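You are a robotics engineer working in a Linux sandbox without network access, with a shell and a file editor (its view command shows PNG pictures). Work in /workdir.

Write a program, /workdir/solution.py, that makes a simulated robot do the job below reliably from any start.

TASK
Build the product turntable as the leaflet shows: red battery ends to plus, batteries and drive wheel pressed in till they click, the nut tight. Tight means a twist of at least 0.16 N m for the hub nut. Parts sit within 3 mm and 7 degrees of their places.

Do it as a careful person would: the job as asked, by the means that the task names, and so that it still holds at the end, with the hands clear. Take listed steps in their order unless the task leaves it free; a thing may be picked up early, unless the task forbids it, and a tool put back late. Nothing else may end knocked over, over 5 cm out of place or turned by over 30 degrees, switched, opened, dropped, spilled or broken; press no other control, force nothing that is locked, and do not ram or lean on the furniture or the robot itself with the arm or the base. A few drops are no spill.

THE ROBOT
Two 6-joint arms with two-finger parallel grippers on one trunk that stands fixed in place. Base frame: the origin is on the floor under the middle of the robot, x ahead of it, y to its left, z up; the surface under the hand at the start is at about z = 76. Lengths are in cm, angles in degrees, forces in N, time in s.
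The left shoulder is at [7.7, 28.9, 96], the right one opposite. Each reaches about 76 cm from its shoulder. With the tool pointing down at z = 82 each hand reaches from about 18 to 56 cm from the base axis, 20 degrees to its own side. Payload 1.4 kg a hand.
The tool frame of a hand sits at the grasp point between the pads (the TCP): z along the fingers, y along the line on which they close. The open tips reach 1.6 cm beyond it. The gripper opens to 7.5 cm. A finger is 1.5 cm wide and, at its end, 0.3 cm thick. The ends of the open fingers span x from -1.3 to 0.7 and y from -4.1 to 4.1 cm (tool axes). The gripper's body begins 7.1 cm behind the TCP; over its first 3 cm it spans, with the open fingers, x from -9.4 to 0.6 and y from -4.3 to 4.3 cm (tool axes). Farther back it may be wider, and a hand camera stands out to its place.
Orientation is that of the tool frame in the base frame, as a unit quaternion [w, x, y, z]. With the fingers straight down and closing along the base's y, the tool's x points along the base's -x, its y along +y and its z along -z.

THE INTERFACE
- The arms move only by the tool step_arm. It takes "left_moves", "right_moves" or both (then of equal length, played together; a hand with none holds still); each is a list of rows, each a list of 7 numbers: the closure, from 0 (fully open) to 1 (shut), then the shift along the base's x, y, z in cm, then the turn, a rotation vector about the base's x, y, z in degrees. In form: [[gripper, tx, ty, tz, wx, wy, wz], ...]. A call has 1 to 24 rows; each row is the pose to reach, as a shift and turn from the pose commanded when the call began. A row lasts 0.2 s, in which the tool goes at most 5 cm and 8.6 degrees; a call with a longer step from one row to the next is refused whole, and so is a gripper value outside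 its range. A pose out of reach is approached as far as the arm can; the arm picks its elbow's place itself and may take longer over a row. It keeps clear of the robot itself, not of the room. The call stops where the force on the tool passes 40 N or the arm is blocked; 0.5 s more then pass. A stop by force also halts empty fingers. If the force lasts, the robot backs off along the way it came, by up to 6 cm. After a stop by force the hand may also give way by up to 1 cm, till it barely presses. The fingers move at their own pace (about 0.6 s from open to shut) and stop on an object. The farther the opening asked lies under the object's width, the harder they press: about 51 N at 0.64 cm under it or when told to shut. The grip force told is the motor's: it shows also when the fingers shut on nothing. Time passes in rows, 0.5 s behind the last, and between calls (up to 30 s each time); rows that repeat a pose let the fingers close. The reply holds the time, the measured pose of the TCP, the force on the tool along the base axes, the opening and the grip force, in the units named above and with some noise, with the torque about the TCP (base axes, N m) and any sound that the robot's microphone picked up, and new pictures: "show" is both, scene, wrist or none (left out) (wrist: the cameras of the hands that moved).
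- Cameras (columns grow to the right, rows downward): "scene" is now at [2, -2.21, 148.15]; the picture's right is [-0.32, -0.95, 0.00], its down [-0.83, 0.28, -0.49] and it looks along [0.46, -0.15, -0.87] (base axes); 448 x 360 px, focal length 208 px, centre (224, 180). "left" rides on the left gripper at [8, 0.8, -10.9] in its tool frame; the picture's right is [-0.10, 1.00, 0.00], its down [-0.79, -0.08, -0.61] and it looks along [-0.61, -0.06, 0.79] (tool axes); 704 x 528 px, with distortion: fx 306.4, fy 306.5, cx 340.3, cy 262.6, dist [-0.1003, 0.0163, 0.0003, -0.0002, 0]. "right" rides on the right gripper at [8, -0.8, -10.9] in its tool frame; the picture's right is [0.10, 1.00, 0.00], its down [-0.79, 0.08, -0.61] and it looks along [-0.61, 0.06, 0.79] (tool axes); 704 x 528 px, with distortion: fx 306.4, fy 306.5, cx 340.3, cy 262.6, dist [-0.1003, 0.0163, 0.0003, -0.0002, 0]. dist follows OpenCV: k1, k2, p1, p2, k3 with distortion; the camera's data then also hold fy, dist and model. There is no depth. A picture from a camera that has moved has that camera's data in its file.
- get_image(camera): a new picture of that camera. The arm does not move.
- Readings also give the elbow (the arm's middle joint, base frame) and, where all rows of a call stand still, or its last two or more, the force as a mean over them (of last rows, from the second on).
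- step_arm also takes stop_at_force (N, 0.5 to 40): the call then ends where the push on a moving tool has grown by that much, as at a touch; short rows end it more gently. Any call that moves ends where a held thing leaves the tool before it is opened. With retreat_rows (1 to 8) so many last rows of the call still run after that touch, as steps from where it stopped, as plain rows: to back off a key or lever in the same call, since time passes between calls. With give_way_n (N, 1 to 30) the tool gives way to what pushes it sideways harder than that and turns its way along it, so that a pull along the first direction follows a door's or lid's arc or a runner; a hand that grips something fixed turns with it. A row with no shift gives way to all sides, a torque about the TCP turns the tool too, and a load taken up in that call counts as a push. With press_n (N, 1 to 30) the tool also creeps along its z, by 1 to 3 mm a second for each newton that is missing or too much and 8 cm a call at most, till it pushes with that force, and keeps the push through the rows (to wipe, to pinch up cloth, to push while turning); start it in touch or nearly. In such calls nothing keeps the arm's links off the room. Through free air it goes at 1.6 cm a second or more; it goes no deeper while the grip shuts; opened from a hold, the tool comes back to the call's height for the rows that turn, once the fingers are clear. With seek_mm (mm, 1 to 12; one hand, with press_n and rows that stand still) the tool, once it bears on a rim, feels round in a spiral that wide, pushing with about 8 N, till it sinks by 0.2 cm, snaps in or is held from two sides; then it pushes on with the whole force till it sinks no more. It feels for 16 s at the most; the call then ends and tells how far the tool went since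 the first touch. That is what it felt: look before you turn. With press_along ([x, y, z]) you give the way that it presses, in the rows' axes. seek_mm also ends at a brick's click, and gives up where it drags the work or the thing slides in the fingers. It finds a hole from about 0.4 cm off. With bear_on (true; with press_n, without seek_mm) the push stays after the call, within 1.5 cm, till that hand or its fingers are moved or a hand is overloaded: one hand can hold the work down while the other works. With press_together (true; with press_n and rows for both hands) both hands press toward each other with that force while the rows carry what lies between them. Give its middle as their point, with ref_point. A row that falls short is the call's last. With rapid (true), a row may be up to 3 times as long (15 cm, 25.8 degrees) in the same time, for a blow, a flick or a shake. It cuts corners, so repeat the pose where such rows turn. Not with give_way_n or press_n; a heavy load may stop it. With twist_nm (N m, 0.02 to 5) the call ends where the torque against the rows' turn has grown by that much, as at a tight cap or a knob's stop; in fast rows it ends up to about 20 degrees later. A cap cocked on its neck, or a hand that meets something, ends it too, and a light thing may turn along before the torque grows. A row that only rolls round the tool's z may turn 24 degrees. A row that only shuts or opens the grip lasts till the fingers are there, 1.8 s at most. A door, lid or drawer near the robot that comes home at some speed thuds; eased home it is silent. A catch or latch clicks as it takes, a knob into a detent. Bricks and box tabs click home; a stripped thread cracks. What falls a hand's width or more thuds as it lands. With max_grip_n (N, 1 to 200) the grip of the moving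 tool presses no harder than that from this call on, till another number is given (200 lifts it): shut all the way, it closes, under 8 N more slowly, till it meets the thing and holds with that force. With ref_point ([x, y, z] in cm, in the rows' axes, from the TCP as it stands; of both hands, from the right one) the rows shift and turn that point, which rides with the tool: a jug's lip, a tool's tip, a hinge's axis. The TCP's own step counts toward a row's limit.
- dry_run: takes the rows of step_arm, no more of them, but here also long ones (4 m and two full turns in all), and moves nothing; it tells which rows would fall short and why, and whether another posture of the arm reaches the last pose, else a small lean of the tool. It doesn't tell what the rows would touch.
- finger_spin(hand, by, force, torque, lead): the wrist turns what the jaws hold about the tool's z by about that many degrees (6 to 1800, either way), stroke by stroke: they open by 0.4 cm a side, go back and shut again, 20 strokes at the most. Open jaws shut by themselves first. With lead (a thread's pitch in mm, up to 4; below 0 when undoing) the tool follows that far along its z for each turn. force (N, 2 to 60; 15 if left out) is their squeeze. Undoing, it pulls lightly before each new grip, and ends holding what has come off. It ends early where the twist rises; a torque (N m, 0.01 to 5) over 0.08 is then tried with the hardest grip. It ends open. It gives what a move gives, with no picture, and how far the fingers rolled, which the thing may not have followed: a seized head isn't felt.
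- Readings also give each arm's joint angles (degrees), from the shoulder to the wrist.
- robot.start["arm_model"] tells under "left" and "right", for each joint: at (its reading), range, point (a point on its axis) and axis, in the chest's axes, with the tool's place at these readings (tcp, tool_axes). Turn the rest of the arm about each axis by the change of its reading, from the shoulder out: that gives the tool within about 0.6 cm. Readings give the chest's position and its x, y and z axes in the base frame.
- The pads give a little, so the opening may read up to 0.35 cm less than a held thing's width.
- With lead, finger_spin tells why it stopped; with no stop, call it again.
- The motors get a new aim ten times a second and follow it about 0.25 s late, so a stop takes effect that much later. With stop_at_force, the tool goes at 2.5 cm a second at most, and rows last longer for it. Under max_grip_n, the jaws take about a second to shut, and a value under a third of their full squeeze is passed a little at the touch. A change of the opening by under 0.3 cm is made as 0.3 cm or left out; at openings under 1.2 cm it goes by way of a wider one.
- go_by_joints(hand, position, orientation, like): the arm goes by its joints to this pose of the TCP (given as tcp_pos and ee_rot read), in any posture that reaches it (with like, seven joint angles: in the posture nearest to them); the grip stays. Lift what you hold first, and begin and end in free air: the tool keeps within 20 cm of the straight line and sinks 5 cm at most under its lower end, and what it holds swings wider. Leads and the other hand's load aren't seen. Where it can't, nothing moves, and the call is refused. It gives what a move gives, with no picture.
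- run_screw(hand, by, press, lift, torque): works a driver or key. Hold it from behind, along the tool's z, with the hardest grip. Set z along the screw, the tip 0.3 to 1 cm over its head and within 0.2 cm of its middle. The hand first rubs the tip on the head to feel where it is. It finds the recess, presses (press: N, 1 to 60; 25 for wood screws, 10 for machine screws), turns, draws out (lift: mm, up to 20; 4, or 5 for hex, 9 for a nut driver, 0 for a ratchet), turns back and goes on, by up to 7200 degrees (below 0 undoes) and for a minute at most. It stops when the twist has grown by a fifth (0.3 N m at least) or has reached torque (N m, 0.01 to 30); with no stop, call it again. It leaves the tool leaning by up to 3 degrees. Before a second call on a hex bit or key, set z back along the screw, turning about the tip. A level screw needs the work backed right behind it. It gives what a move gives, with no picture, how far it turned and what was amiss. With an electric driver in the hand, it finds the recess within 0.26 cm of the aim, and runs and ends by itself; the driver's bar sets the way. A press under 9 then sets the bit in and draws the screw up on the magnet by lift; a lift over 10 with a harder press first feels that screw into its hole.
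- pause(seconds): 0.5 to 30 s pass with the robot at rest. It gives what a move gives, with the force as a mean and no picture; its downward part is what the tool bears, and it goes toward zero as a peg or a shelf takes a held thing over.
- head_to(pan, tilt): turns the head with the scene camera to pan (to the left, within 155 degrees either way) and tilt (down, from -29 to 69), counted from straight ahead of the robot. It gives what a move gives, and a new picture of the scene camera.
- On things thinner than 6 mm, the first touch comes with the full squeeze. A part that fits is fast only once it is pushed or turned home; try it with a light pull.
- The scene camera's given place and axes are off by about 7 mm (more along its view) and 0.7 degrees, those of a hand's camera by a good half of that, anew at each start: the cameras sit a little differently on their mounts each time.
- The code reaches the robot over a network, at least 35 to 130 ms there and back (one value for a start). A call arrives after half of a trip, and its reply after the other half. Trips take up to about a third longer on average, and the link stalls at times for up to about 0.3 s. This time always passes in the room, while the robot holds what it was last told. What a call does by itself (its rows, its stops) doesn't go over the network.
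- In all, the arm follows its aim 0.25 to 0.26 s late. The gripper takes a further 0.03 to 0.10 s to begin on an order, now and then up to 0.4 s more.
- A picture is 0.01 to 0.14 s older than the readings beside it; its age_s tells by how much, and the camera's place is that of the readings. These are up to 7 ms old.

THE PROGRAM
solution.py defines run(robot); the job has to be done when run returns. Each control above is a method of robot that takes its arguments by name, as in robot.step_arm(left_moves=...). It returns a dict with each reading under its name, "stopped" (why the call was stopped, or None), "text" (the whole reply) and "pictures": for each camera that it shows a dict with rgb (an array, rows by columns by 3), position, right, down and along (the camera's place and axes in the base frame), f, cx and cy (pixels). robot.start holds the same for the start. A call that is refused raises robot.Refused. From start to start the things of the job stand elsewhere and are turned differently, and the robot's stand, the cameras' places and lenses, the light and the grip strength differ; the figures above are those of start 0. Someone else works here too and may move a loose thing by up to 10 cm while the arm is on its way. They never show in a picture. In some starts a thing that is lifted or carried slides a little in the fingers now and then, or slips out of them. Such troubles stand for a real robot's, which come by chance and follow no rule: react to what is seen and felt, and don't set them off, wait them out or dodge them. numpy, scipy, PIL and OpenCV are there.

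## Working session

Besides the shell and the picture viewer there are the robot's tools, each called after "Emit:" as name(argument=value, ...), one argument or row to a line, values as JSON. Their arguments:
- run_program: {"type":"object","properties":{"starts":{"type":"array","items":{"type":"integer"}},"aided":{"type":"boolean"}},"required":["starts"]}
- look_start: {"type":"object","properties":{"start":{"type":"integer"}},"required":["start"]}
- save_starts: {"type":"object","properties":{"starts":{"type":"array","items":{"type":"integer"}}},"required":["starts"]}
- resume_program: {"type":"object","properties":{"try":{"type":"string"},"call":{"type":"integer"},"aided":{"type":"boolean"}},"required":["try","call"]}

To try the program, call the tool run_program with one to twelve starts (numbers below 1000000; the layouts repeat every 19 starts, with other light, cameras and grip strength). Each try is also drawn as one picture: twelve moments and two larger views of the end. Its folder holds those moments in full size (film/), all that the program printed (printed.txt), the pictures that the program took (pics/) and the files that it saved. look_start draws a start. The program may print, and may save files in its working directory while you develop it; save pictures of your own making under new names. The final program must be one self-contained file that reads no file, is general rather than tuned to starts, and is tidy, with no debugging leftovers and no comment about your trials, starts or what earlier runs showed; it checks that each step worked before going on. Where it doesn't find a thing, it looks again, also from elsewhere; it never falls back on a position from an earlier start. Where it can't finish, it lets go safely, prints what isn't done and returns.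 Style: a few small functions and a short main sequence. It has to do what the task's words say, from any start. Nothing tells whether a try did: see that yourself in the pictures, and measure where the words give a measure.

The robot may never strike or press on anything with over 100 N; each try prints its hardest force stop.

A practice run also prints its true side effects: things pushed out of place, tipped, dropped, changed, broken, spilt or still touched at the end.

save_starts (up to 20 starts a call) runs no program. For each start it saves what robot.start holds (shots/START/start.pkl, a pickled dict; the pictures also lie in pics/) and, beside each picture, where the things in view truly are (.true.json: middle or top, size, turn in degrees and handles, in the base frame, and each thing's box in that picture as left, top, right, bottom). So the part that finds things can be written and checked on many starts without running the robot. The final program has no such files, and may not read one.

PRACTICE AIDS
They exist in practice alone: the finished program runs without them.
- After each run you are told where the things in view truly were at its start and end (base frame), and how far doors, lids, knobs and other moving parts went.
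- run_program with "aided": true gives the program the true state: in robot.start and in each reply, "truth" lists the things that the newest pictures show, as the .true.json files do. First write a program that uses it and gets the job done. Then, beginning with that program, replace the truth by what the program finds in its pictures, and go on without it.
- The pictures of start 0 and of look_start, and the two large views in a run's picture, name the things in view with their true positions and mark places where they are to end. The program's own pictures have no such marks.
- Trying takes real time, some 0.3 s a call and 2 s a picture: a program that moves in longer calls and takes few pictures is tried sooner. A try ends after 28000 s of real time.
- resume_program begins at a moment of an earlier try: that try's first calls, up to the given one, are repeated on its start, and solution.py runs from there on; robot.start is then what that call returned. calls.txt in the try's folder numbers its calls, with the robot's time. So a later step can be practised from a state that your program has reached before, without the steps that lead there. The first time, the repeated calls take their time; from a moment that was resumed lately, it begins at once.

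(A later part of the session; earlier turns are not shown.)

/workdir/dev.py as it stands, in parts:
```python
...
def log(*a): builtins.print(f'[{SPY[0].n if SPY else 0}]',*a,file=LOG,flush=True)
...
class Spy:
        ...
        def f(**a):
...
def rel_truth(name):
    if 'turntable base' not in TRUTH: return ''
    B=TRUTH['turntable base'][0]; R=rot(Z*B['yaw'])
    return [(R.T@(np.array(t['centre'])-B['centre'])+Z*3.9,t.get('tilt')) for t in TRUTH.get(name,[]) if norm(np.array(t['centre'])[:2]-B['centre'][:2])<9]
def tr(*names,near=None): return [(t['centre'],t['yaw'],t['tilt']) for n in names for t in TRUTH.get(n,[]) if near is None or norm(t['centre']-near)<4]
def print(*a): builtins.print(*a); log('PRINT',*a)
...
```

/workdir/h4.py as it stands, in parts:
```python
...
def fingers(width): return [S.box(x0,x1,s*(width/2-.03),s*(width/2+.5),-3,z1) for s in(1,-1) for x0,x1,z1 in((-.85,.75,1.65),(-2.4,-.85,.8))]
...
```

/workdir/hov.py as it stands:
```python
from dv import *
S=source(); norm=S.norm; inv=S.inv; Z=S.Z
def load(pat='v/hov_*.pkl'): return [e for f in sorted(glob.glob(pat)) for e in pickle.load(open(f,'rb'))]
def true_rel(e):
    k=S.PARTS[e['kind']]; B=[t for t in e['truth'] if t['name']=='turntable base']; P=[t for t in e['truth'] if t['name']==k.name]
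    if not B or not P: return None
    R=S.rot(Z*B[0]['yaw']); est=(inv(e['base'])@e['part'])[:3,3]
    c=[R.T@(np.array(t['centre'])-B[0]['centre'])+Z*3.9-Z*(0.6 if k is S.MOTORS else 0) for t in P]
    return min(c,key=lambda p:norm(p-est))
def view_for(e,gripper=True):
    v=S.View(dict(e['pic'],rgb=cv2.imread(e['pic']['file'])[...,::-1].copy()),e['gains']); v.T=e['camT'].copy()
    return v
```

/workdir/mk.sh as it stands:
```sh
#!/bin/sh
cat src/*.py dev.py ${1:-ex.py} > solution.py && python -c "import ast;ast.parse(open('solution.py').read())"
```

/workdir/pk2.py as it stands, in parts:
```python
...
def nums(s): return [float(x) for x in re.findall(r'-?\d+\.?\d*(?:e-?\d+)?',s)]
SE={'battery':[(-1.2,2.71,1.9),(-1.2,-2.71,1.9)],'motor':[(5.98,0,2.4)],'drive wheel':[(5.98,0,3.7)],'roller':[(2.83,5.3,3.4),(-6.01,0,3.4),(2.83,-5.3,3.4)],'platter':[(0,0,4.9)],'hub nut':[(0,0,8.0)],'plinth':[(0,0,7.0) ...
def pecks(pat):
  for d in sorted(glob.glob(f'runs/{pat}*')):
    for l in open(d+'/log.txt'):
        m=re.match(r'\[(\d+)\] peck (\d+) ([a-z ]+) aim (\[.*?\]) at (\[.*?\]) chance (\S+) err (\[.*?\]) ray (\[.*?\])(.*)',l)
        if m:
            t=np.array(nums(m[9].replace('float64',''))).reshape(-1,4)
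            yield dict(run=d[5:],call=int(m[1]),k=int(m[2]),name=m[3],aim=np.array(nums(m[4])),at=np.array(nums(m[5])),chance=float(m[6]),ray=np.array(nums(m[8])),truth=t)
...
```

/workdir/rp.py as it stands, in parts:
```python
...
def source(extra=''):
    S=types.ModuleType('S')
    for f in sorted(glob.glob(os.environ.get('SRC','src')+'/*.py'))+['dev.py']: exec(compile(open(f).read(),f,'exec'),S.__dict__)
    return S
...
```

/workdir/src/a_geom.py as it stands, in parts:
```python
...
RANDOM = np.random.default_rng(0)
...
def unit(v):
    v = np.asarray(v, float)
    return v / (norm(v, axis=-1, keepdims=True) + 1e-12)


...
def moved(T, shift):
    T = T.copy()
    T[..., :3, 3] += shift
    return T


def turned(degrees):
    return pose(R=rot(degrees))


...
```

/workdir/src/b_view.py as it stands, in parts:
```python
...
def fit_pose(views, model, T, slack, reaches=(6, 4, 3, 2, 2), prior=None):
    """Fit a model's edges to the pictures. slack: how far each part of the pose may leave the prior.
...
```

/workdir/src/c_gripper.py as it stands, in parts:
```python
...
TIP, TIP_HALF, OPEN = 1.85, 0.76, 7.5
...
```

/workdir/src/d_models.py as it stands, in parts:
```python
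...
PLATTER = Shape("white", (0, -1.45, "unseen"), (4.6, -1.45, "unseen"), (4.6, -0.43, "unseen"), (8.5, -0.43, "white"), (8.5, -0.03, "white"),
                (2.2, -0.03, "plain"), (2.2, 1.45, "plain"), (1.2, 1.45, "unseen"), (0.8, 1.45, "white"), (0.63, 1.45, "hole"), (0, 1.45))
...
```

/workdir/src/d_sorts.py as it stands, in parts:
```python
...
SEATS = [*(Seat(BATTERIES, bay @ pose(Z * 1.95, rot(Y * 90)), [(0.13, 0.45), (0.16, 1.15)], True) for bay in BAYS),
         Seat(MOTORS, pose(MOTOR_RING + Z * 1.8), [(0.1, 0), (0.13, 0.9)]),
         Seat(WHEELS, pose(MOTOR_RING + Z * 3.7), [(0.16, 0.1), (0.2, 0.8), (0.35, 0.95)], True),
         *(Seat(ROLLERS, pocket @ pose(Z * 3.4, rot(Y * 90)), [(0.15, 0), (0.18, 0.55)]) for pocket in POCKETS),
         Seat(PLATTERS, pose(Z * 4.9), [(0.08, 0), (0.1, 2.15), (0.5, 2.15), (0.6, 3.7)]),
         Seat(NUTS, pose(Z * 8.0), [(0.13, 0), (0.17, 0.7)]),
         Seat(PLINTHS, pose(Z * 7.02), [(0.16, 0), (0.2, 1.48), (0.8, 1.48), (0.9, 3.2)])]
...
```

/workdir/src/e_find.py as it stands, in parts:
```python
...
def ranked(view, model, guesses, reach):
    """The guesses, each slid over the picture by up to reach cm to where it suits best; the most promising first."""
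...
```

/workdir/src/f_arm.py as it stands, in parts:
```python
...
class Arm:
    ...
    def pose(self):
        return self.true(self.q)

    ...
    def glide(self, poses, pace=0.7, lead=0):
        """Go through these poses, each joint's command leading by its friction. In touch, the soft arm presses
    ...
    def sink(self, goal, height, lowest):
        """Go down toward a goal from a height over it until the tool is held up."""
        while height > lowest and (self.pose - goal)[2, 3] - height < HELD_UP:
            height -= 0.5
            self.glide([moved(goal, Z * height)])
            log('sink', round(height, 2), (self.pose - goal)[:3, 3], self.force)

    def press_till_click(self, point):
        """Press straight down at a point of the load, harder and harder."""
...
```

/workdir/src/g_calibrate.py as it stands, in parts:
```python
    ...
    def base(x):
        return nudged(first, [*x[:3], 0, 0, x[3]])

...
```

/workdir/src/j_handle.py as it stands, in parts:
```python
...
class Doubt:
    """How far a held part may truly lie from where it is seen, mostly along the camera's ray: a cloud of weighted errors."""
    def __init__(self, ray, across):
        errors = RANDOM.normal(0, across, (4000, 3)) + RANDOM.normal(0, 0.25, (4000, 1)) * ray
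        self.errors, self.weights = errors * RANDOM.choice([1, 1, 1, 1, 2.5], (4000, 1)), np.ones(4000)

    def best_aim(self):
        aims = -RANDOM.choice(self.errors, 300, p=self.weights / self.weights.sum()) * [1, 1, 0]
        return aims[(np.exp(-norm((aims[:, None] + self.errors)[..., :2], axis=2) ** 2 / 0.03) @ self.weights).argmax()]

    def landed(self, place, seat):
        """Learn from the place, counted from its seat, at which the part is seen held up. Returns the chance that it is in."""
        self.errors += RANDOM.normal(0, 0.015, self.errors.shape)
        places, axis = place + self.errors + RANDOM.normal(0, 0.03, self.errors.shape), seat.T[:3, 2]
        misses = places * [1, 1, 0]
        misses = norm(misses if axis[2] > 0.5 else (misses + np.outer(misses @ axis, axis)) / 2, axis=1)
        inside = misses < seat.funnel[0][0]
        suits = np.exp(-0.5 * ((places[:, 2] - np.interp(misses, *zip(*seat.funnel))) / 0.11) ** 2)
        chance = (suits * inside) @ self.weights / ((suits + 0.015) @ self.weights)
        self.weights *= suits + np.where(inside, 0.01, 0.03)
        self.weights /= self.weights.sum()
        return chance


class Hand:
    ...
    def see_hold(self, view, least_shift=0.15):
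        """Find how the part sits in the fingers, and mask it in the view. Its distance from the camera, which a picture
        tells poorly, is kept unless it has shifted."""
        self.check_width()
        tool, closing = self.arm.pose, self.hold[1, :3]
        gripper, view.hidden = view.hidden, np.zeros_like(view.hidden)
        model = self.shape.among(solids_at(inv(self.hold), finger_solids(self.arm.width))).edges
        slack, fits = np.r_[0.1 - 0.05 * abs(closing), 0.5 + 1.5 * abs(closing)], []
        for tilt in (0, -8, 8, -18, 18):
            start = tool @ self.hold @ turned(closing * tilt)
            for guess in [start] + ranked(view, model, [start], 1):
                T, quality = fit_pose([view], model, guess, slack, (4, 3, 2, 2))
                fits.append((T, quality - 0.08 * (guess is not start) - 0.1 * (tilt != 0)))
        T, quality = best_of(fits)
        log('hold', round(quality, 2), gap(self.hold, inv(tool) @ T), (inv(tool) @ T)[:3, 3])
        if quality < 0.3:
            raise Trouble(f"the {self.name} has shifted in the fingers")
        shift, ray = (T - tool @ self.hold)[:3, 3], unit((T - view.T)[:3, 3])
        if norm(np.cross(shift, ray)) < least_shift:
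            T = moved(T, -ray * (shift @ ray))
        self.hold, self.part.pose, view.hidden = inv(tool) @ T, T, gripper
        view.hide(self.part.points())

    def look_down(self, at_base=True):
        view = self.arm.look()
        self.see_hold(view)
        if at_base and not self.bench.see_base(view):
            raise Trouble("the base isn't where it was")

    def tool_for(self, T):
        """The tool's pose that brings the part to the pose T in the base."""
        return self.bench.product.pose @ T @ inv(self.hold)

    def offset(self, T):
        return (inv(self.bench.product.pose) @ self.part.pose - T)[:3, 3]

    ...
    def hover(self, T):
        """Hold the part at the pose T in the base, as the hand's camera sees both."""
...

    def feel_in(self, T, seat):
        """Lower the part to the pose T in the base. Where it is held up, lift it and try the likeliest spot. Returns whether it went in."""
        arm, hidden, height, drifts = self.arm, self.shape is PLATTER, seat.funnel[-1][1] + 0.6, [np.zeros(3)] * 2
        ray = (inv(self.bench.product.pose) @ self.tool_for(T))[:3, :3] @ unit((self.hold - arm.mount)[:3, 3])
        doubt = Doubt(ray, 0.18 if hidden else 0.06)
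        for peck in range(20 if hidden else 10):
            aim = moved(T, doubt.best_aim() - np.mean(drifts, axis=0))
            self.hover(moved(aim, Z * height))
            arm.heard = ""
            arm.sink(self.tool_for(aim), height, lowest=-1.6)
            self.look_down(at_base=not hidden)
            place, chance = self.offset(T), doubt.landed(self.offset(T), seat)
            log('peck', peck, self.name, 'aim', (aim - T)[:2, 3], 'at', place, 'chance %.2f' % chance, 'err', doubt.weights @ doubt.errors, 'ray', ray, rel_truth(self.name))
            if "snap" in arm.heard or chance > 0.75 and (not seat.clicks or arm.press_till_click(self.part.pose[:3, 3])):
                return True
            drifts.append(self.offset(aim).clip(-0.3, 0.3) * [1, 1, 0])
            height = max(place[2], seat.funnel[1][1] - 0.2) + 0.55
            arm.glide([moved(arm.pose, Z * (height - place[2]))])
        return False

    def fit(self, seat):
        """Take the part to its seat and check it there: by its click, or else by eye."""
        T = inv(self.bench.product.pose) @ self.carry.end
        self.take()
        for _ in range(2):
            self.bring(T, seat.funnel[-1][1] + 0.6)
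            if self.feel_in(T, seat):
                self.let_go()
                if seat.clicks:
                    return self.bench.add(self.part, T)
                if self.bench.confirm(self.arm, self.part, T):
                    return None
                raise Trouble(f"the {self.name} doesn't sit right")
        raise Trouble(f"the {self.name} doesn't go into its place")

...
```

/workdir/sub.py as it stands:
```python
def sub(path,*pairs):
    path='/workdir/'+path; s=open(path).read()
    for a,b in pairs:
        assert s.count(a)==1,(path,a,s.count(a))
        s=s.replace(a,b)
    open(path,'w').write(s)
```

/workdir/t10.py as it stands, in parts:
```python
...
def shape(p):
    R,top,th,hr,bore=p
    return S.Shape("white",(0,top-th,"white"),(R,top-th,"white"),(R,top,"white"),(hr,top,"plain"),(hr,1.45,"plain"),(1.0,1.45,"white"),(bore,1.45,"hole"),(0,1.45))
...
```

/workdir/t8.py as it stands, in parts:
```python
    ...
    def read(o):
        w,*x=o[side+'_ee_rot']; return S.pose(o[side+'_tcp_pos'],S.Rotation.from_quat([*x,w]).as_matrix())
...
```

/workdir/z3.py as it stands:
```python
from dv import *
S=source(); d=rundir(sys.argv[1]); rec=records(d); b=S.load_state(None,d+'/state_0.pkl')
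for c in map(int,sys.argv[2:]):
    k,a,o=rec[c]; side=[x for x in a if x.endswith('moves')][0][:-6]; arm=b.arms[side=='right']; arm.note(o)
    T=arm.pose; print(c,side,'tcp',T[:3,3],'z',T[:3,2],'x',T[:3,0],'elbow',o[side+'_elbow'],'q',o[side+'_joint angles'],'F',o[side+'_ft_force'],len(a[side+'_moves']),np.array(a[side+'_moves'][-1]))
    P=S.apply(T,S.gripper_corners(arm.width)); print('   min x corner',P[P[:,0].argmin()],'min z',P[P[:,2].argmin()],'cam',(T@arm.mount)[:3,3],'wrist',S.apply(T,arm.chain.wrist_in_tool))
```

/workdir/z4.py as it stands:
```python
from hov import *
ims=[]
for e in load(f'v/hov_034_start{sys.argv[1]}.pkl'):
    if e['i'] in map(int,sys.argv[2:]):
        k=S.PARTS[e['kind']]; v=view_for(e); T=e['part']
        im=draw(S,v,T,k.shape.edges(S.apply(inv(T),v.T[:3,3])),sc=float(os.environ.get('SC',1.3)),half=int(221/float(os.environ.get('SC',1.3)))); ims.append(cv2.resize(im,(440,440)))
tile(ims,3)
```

View /workdir/v/a.png

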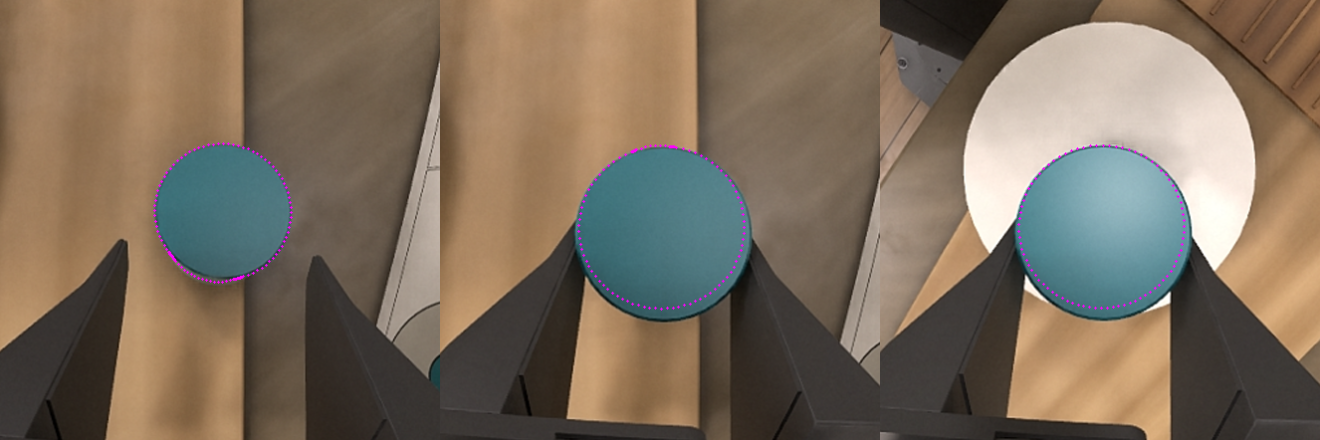

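```bash
cd /workdir && python - <<'EOF'
from sub import sub
sub('src/j_handle.py',
("""        errors = RANDOM.normal(0, across, (4000, 3)) + RANDOM.normal(0, 0.25, (4000, 1)) * ray
        self.errors, self.weights = errors * RANDOM.choice([1, 1, 1, 1, 2.5], (4000, 1)), np.ones(4000)""",
"""        errors = RANDOM.normal(0, across, (4000, 3)) + RANDOM.normal(0, 0.22, (4000, 1)) * ray
        self.errors, self.weights = errors * RANDOM.choice([1, 1, 1, 1, 2], (4000, 1)), np.ones(4000)"""),
("RANDOM.normal(0, 0.03, self.errors.shape), seat","RANDOM.normal(0, 0.045, self.errors.shape), seat"),
("((suits + 0.015) @ self.weights)","((suits + 0.005) @ self.weights)"),
("self.weights *= suits + np.where(inside, 0.01, 0.03)","self.weights *= suits + np.where(inside, 0.015, 0.03)"),
('''        tells poorly, is kept unless it has shifted."""''','''        tells poorly, is kept unless it has shifted. Steel mirrors what is around it, so a tilt of it has to show plainly."""'''),
("""        slack, fits = np.r_[0.1 - 0.05 * abs(closing), 0.5 + 1.5 * abs(closing)], []
        for tilt in (0, -8, 8, -18, 18):
            start = tool @ self.hold @ turned(closing * tilt)
            for guess in [start] + ranked(view, model, [start], 1):
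                T, quality = fit_pose([view], model, guess, slack, (4, 3, 2, 2))
                fits.append((T, quality - 0.08 * (guess is not start) - 0.1 * (tilt != 0)))
""","""        slack, wary = np.r_[0.1 - 0.05 * abs(closing), 0.5 + 1.5 * abs(closing)], 0.25 if "steel" in self.shape.faces else 0.1
        ray, fits = unit((tool @ self.hold - view.T)[:3, 3]), []
        for tilt, farther in ((0, 0), (0, -0.6), (0, 0.6), (-8, 0), (8, 0), (-18, 0), (18, 0)):
            start = moved(tool @ self.hold @ turned(closing * tilt), ray * farther)
            for guess in [start] + ranked(view, model, [start], 1):
                T, quality = fit_pose([view], model, guess, slack, (4, 3, 2, 2))
                fits.append((T, quality - 0.08 * (guess is not start) - wary * (tilt != 0) - 0.2 * (farther != 0)))
"""),
("""        shift, ray = (T - tool @ self.hold)[:3, 3], unit((T - view.T)[:3, 3])
""","""        shift = (T - tool @ self.hold)[:3, 3]
"""))
s=open('src/j_handle.py').read()
a=s.index('    def feel_in'); b=s.index('    def fit(self')
new='''    def feel_in(self, T, seat):
        """Lower the part to the pose T in the base. Where it is held up, lift it and try the likeliest spot; where that is unclear,
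        feel the height of the seat's rim for comparison. Returns whether it went in."""
        arm, hidden, rim, drifts = self.arm, self.shape is PLATTER, seat.funnel[1][1], [np.zeros(3)] * 2
        tool = (inv(self.bench.product.pose) @ self.tool_for(T))[:3, :3]
        doubt = Doubt(tool @ unit((self.hold - arm.mount)[:3, 3]), 0.18 if hidden else 0.08)
        height, unclear = seat.funnel[-1][1] + 0.6, False
        for peck in range(20 if hidden else 10):
            aim = moved(T, unit(tool[:, 1] * [1, 1, 0]) * 0.45 if unclear else doubt.best_aim() - np.mean(drifts, axis=0))
            self.hover(moved(aim, Z * height))
            arm.heard = ""
            arm.sink(self.tool_for(aim), height, lowest=-1.6)
            self.look_down(at_base=not hidden)
            place, chance = self.offset(T), doubt.landed(self.offset(T), seat)
            log('peck', peck, self.name, 'aim', (aim - T)[:2, 3], 'at', place, 'chance %.2f' % chance, 'err', doubt.weights @ doubt.errors, 'ray', tool @ unit((self.hold - arm.mount)[:3, 3]), rel_truth(self.name))
            if "snap" in arm.heard or (chance > 0.45 and arm.press_till_click(self.part.pose[:3, 3]) if seat.clicks else chance > 0.67):
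                return True
            drifts.append(self.offset(aim).clip(-0.3, 0.3) * [1, 1, 0])
            height, unclear = max(place[2] + rim * (chance > 0.3), rim - 0.2) + 0.55, chance > 0.3 and not (unclear or seat.clicks)
            arm.glide([moved(arm.pose, Z * (height - place[2]))])
        return False

'''
open('src/j_handle.py','w').write(s[:a]+new+s[b:])
sub('src/d_sorts.py',("[(0.1, 0), (0.13, 0.9)]","[(0.13, 0), (0.15, 0.87)]"),("[(0.15, 0), (0.18, 0.55)]","[(0.22, 0.05), (0.25, 0.55)]"),("[(0.13, 0), (0.17, 0.7)]","[(0.14, 0), (0.17, 0.67)]"))
EOF
ls runs/034_start62 | grep -v pkl; cat v/mk?.txt; python pk2.py 034 "platter|plinth" | awk '/^--/{n=0} {n++; if(n<=7) print}'
```

```text
calls.txt
film
film.png
log.txt
pics
printed.txt
solution.py
runs/034_start66 145 1123
runs/034_start64 260 1719
runs/034_start62 78 719
-- 59 platter 405 ray -.43 -.26 -.87
  aim -.01 -.01 at -.03 .00 2.03 p 0.0 | -0.2 -0.1 2.1 1.0
  aim -.09 -.10 at -.09 -.02 2.04 p 0.0 | -0.2 -0.1 2.1 1.0
  aim -.01 -.17 at -.05 -.09 2.04 p 0.0 | -0.2 -0.2 2.1 0.0
  aim .10 .07 at .04 .05 2.03 p 0.0 | -0.1 0.0 2.1 0.0
  aim -.18 -.03 at -.16 .01 2.07 p 0.0 | -0.2 -0.1 2.1 1.0
  aim .06 -.21 at -.04 -.05 2.04 p 0.0 | -0.1 -0.1 2.1 1.0
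-- 59 plinth 889 ray .13 .07 -.99
  aim -.01 -.00 at -.00 .06 -.03 p 0.91 | -0.0 0.1 0.0 0.0
-- 62 platter 349 ray .10 .52 -.85
  aim .00 .00 at .17 .00 2.24 p 0.0 | 0.2 -0.2 2.2 1.0
  aim -.09 -.05 at -.07 .09 .10 p 0.69 | -0.0 -0.1 0.0 0.0
  aim -.10 .03 at -.03 .13 .07 p 0.92 | -0.0 -0.1 0.0 0.0
-- 62 plinth 714 ray .20 .43 -.88
  aim -.00 -.01 at -.11 -.18 .33 p 0.76 | 0.0 0.0 0.0 0.0
-- 64 platter 1309 ray .51 .19 -.84
  aim .02 .01 at .09 -.29 2.11 p 0.0 | 0.1 -0.3 2.2 1.0
  aim -.02 .10 at .07 .04 -.09 p 0.76 | 0.0 0.0 0.0 0.0
-- 64 plinth 1703 ray .14 .53 -.84
  aim .00 -.00 at .05 -.28 1.43 p 0.0 | 0.1 -0.3 1.5 2.0
  aim -.02 .12 at .07 -.01 -.05 p 0.94 | 0.1 0.0 0.0 0.0
-- 65 platter 389 ray -.51 .05 -.86
  aim .02 -.00 at -.11 -.10 2.01 p 0.0 | -0.1 -0.2 2.1 0.0
  aim .05 .08 at -.05 .07 2.03 p 0.0 | -0.2 -0.2 2.2 0.0
  aim .15 -.03 at .03 .00 2.03 p 0.0 | -0.1 -0.2 2.1 0.0
  aim .17 -.12 at -.00 -.02 2.02 p 0.0 | -0.1 -0.2 2.1 0.0
  aim .18 -.15 at .07 -.06 2.05 p 0.0 | -0.0 -0.3 2.1 0.0
  aim -.13 .01 at -.14 .04 2.05 p 0.0 | -0.2 -0.2 2.1 0.0
-- 65 plinth 761 ray -.32 -.21 -.92
  aim -.00 -.01 at .05 -.05 -.07 p 0.9 | 0.1 0.0 0.0 0.0
-- 66 platter 619 ray -.30 -.42 -.86
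  aim .00 -.01 at -.04 -.01 -.23 p 0.53 | 0.0 0.0 0.0 0.0
  aim -.02 -.01 at -.03 -.03 -.26 p 0.87 | 0.0 0.0 0.0 0.0
-- 66 plinth 1068 ray -.07 .04 -1.00
  aim .00 -.00 at .15 -.32 1.77 p 0.0 | -0.1 -0.2 1.6 3.0
  aim -.03 .09 at .13 -.23 .19 p 0.62 | -0.0 -0.1 0.0 0.0
  aim -.02 .09 at .07 -.09 1.59 p 0.0 | -0.2 0.0 1.4 1.0
  aim -.11 .21 at -.01 .01 1.61 p 0.0 | -0.2 0.1 1.5 1.0
  aim -.11 -.07 at .03 -.21 .12 p 0.97 | -0.1 -0.1 0.0 0.0
-- 70 platter 610 ray .50 .22 -.84
  aim .02 -.01 at .04 -.02 2.05 p 0.0 | -0.1 -0.1 2.1 0.0
  aim .03 .10 at .15 -.18 2.03 p 0.0 | -0.1 -0.2 2.2 1.0
  aim .05 .17 at .05 .04 -.11 p 0.74 | -0.1 0.0 0.0 0.0
  aim .02 .15 at .01 .04 -.07 p 0.92 | -0.1 0.0 0.0 0.0
-- 70 plinth 1051 ray -.24 -.49 -.84
  aim .00 .01 at .14 -.12 1.41 p 0.0 | 0.2 -0.1 1.5 0.0
  aim -.08 .04 at .01 -.07 -.09 p 0.93 | 0.0 0.0 0.0 0.0
-- 71 platter 827 ray -.48 .23 -.85
  aim -.01 -.03 at -.09 .01 -.12 p 0.57 | 0.0 0.1 0.0 0.0
  aim -.03 -.01 at -.12 .09 2.04 p 0.0 | -0.1 0.1 2.1 0.0
  aim -.02 -.06 at -.05 -.03 -.07 p 0.95 | 0.0 0.0 0.1 0.0
-- 71 plinth 1168 ray .14 -.00 -.99
  aim .01 .01 at .16 .19 -.07 p 0.53 | 0.2 0.0 0.0 0.0
  aim .00 -.01 at .23 .01 1.44 p 0.0 | 0.2 -0.1 1.5 0.0
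  aim -.09 .02 at -.13 .01 1.43 p 0.0 | -0.1 -0.1 1.5 0.0
  aim -.01 .11 at .04 .26 1.42 p 0.0 | 0.1 0.2 1.5 0.0
  aim -.02 -.07 at .20 .05 -.06 p 0.87 | 0.2 -0.1 0.0 0.0
```

```bash
cd /workdir && python - <<'EOF'
from sub import sub
sub('src/j_handle.py',
("""        inside = misses < seat.funnel[0][0]
        suits = np.exp(-0.5 * ((places[:, 2] - np.interp(misses, *zip(*seat.funnel))) / 0.11) ** 2)
        chance = (suits * inside) @ self.weights / ((suits + 0.005) @ self.weights)
        self.weights *= suits + np.where(inside, 0.015, 0.03)
        self.weights /= self.weights.sum()
        return chance
""","""        self.weights *= np.exp(-0.5 * ((places[:, 2] - np.interp(misses, *zip(*seat.funnel))) / 0.11) ** 2) + 0.02
        self.weights /= self.weights.sum()
        return self.weights @ (places[:, 2] < seat.funnel[0][1] + min(0.45, (seat.funnel[1][1] - seat.funnel[0][1]) / 2))
"""))
EOF
cat > z2.py <<'EOF'
from dv import *
from pk2 import pecks,SE
S=source(); norm=np.linalg.norm
seats={s.kind.name:s for s in S.SEATS}; out={}
for p in pecks('034'):
    n=p['name']
    if p['k']==0: D=S.Doubt(p['ray'],.18 if n=='platter' else .08); key=(n,p['run'][-2:],p['call']); out[key]=[]
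    if p['k']>4: continue
    seat=seats[n]
    if n=='roller':
        t=p['ray']; seat=min((s for s in S.SEATS if s.kind.name==n),key=lambda s:abs(s.T[:3,2]@t))
    ch=D.landed(p['at'],seat)
    t=p['truth']; c=[x[:3]-s for x in t for s in np.array(SE[n])]; c=[x for x in c if np.hypot(*x[:2])<1.5]
    out[key].append('%.2f(%.1f)'%(ch,max([x[2] for x in c] or [9])))
last=None
for k in sorted(out):
    if k[0]!=last: print('\n'+k[0]); last=k[0]
    print(' ',k[1],*out[k],end=' |')
EOF
python z2.py
```

```text
battery
  59 0.88(0.5) 0.92(0.4) |  59 0.96(0.4) |  62 0.98(0.3) |  62 0.97(0.3) |  64 0.94(0.5) |  64 0.79(0.5) 0.87(0.4) |  65 0.94(0.4) |  65 1.00(0.4) |  66 0.95(0.4) |  66 0.76(0.5) 0.80(0.5) |  70 0.03(0.9) 0.00(0.8) |  70 1.00(0.0) |  70 0.98(0.4) |  71 0.97(0.5) |  71 0.98(0.1) |
drive wheel
  59 0.97(0.1) |  62 0.95(0.1) |  64 0.98(0.1) |  65 0.00(0.9) 1.00(0.1) |  66 0.94(0.1) |  70 0.95(0.1) |  71 0.96(0.1) |
hub nut
  59 0.67(0.8) 0.14(0.8) 0.15(0.7) 0.03(0.7) 0.00(0.7) |  62 0.62(0.7) 0.51(0.7) 0.34(0.7) 1.00(0.0) |  64 0.79(0.0) 0.77(0.0) 0.00(0.6) 0.99(0.0) |  65 0.97(0.1) |  66 0.65(0.0) 0.65(0.0) 0.63(0.0) 0.60(0.0) 0.58(0.0) |  66 0.01(0.7) 0.97(0.0) |  70 0.51(0.0) 0.47(0.0) 0.44(0.0) 0.42(0.0) 0.39(0.0) |  71 0.15(0.7) 0.05(0.7) 1.00(0.0) |
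motor
  59 0.98(0.2) |  62 0.98(0.2) |  64 0.94(0.1) 0.90(0.1) 0.88(0.1) 0.86(0.1) 0.85(0.1) |  64 0.94(0.1) 0.91(0.1) 0.88(0.1) 0.86(0.1) 0.83(0.1) |  64 0.92(0.1) 0.91(0.1) 0.88(0.1) 0.87(0.1) 0.86(0.0) |  64 0.93(0.1) 0.92(0.1) 0.90(0.1) 0.89(0.0) 0.84(0.1) |  64 0.91(0.0) 0.88(0.1) 0.81(0.1) 0.78(0.0) 0.76(0.0) |  64 0.95(0.0) 0.93(0.1) 0.91(0.1) 0.88(0.1) 0.85(0.1) |  65 0.95(0.1) |  66 0.09(0.8) 0.04(0.8) 0.02(0.8) 0.02(0.9) 0.02(0.8) |  66 0.94(0.0) 0.92(0.1) 0.90(0.1) |  70 0.95(0.1) 0.01(0.8) 0.00(0.8) 0.00(0.9) 0.00(0.8) |  70 0.93(0.1) 0.91(0.1) |  71 0.94(0.1) 0.92(0.1) 0.00(0.9) 1.00(0.1) |
platter
  59 0.00(2.1) 0.00(2.1) 0.00(2.1) 0.00(2.1) 0.00(2.1) |  62 0.00(2.2) 0.99(0.0) 1.00(0.0) |  64 0.00(2.2) 1.00(0.0) |  65 0.00(2.1) 0.00(2.2) 0.00(2.1) 0.00(2.1) 0.00(2.1) |  66 0.99(0.0) 1.00(0.0) |  70 0.00(2.1) 0.00(2.2) 1.00(0.0) 1.00(0.0) |  71 0.97(0.0) 0.00(2.1) 1.00(0.1) |
plinth
  59 0.99(0.0) |  62 0.93(0.0) |  64 0.00(1.5) 1.00(0.0) |  65 0.99(0.0) |  66 0.00(1.6) 0.99(0.0) 0.00(1.4) 0.00(1.5) 1.00(0.0) |  70 0.00(1.5) 1.00(0.0) |  71 0.99(0.0) 0.00(1.5) 0.00(1.5) 0.00(1.5) 1.00(0.0) |
roller
  59 0.97(0.3) |  59 0.98(0.1) |  59 0.96(0.0) 0.99(0.0) |  62 0.97(0.0) |  62 0.97(0.2) |  62 0.98(0.2) |  64 0.95(0.0) 0.98(0.0) 0.98(0.0) 0.99(0.0) 0.98(0.0) |  64 0.96(0.0) 0.98(0.0) 0.98(0.0) 0.99(0.0) 0.98(0.0) |  64 0.97(0.0) |  64 0.96(0.0) |  64 0.96(0.2) 0.98(0.2) |  65 0.98(0.0) |  65 0.97(0.3) 0.98(0.3) |  65 0.98(0.2) |  66 0.98(0.2) |  66 0.97(0.1) |  66 0.97(0.0) |  70 0.98(0.2) 0.98(0.2) |  70 0.97(0.2) |  70 0.94(0.2) 0.97(0.2) |  71 0.97(0.1) |  71 0.96(0.3) 0.98(0.3) 0.98(0.3) 0.98(0.3) 0.98(0.3) |  71 0.97(0.3) 0.97(0.3) 0.98(0.3) 0.97(0.3) 0.97(0.3) |  71 0.94(0.4) 0.87(0.4) 0.91(0.4) 0.91(0.4) 0.01(0.8) |  71 0.94(0.4) 0.96(0.4) 0.97(0.4) 0.97(0.4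) 0.97(0.4) |  71 0.96(0.0) 0.99(0.0) |  71 0.93(0.3) 0.97(0.3) 0.98(0.3) |
```

```bash
cd /workdir && pkill -f mkhov; sleep 1; pkill -f mkhov; sleep 1; pkill -f mkhov; python - <<'EOF'
from sub import sub
sub('src/j_handle.py',("else chance > 0.67)","else chance > 0.78)"))
sub('dev.py',("+Z*3.9,t.get('tilt'))","+Z*3.9,t.get('tilt'))+((round((t['yaw']-B['yaw'])%180),) if name=='roller' and t.get('yaw') is not None else ())"))
sub('pk2.py',("t=np.array(nums(m[9].replace('float64',''))).reshape(-1,4)","t=np.array([nums(x)[:4] for x in m[9].replace('float64','').split('array')[1:]])"))
EOF
(python t30.py 21 22 23 25 27 29 > v/p1.txt 2>&1 &); python t30.py 30 31 32 33 36 37 > v/p2.txt 2>&1; sleep 20; cat v/p1.txt v/p2.txt
```

```text
21 2 bat:r12(2.5+4.8)@30/22 bat:l48(1.6+7.6)@29/31 rol:r0(0.3+5.4)@10/10 rol:l0(0.0+5.4)@2/10 rol:l0(0.4+5.4)@16/10 turn:r180@0 23s
22 3 bat:r14(2.1+4.4)@21/22 bat:r12(6.7+4.6)@30/22 mot>:l17(0.0+0.0)@2/0 mot>:r14(2.3+1.4)@35/35 rol:r0(0.4+5.4)@10/10 rol>:r3(2.8+1.9)@35/35 rol:r0(0.0+5.4)@0/10 rol:r0(1.7+5.4)@30/10 hub>:l7(0.5+0.3)@11/8 turn:r180@0 53s
23 4 bat>:l17(0.6+2.7)@10/14 bat:l26(0.8+9.3)@20/20 bat>:l3(3.4+4.1)@41/45 bat:r17(0.3+3.4)@10/14 mot>:r14(1.9+1.4)@33/35 rol:r0(3.1+15.2)@40/30 rol:l0(0.0+5.4)@1/10 rol>:l9(3.6+2.9)@35/35 rol:r0(0.0+5.4)@0/10 turn:l120@24 pli>:r0(5.9+3.4)@54/43 78s
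25 6 bat:r60(0.1+7.0)@11/14 bat>:r57(0.0+0.0)@0/0 bat:r17(0.3+3.4)@10/14 rol>:l0(0.0+0.5)@0/10 rol:r0(0.0+8.4)@0/20 rol:l0(0.0+5.4)@6/10 rol:l0(0.6+5.4)@20/10 turn:r180@8 pli:r11(2.1+1.0)@30/30 36s
30 11 bat>:l18(0.0+0.0)@2/0 bat>:l18(0.0+0.0)@0/0 bat:r17(0.3+3.5)@10/14 bat:l54(0.1+3.5)@10/14 mot>:l26(1.0+4.7)@25/46 rol:l0(0.0+5.4)@1/10 rol:l0(0.3+5.4)@15/10 rol:l0(5.9+5.4)@20/10 turn:l180@0 61s
31 12 bat:l56(0.3+4.2)@10/14 bat:r21(0.9+3.6)@11/10 rol:r0(0.2+5.4)@14/10 rol:l0(0.3+5.4)@10/10 rol>:r3(2.8+1.9)@35/35 rol:r0(0.0+5.4)@0/10 turn:r180@0 11s
32 13 bat:l50(2.9+7.8)@40/31 bat:l54(6.5+3.5)@23/14 mot>:l27(1.6+2.5)@32/35 rol:r0(1.6+5.8)@30/10 rol:l0(0.1+5.4)@7/10 rol:l0(0.1+5.4)@8/10 turn:r180@8 pli>:r4(2.7+0.4)@39/18 45s
33 14 bat:r21(0.1+3.1)@10/10 bat:r11(3.2+7.9)@29/31 rol:r0(0.0+5.4)@0/10 rol:l0(0.0+5.4)@1/10 rol:r0(0.0+5.4)@1/10 turn:r180@0 pli>:r4(1.0+0.5)@24/18 27s
36 17 bat:r21(0.0+9.3)@4/22 bat:l51(2.2+5.3)@34/22 mot:r0(2.1+8.8)@34/35 dri>:l1(1.1+1.6)@24/24 rol:r0(1.7+9.0)@30/20 rol:l0(0.0+9.3)@7/20 rol>:l13(1.4+1.9)@23/26 rol:r0(0.0+5.4)@0/10 turn:r150@16 pli>:r4(2.8+0.4)@38/18 38s
37 18 bat:r59(1.2+5.9)@1/10 bat:r17(0.3+3.4)@10/14 rol:r0(0.2+5.4)@10/10 rol>:l3(2.8+1.9)@35/35 rol:r0(0.0+5.4)@0/10 rol:r0(3.2+5.4)@40/10 turn:r180@0 15s
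```

```bash
cd /workdir && sleep 45; tail -2 v/p1.txt; ./mk.sh && cp -r src old/src_036
```

```text
25 6 bat:r60(0.1+7.0)@11/14 bat>:r57(0.0+0.0)@0/0 bat:r17(0.3+3.4)@10/14 rol>:l0(0.0+0.5)@0/10 rol:r0(0.0+8.4)@0/20 rol:l0(0.0+5.4)@6/10 rol:l0(0.6+5.4)@20/10 turn:r180@8 pli:r11(2.1+1.0)@30/30 36s
27 8 bat>:r51(0.6+0.6)@20/20 bat:r17(0.3+3.7)@10/14 bat:r8(2.8+12.1)@41/39 mot>:l2(0.1+0.2)@11/13 dri:l0(1.9+6.0)@32/32 rol:r0(1.7+5.4)@30/10 rol:l0(0.0+5.4)@5/10 rol:r0(0.6+5.4)@20/10 hub:l9(2.6+0.9)@25/24 turn:r180@0 45s
```

```bash
cd /workdir && sleep 30; tail -1 v/p1.txt; pgrep -fa t30
```

```text
27 8 bat>:r51(0.6+0.6)@20/20 bat:r17(0.3+3.7)@10/14 bat:r8(2.8+12.1)@41/39 mot>:l2(0.1+0.2)@11/13 dri:l0(1.9+6.0)@32/32 rol:r0(1.7+5.4)@30/10 rol:l0(0.0+5.4)@5/10 rol:r0(0.6+5.4)@20/10 hub:l9(2.6+0.9)@25/24 turn:r180@0 45s
```

```bash
cd /workdir && for i in $(seq 30); do pgrep -f t30.py >/dev/null || break; sleep 5; done; tail -1 v/p1.txt
```

```text
29 10 bat:l26(1.8+8.9)@34/20 bat>:l44(14.1+4.3)@48/45 bat:r12(0.6+4.7)@20/22 mot>:l27(1.4+2.4)@32/35 rol>:l0(0.4+1.6)@10/30 rol:r14(0.7+14.6)@12/32 rol>:l9(2.8+2.9)@35/35 rol:l0(1.6+6.3)@30/10 rol>:l2(4.5+1.5)@45/27 rol:l0(1.6+8.6)@30/20 turn:l110@32 pli>:r3(3.9+1.0)@45/25 73s
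```

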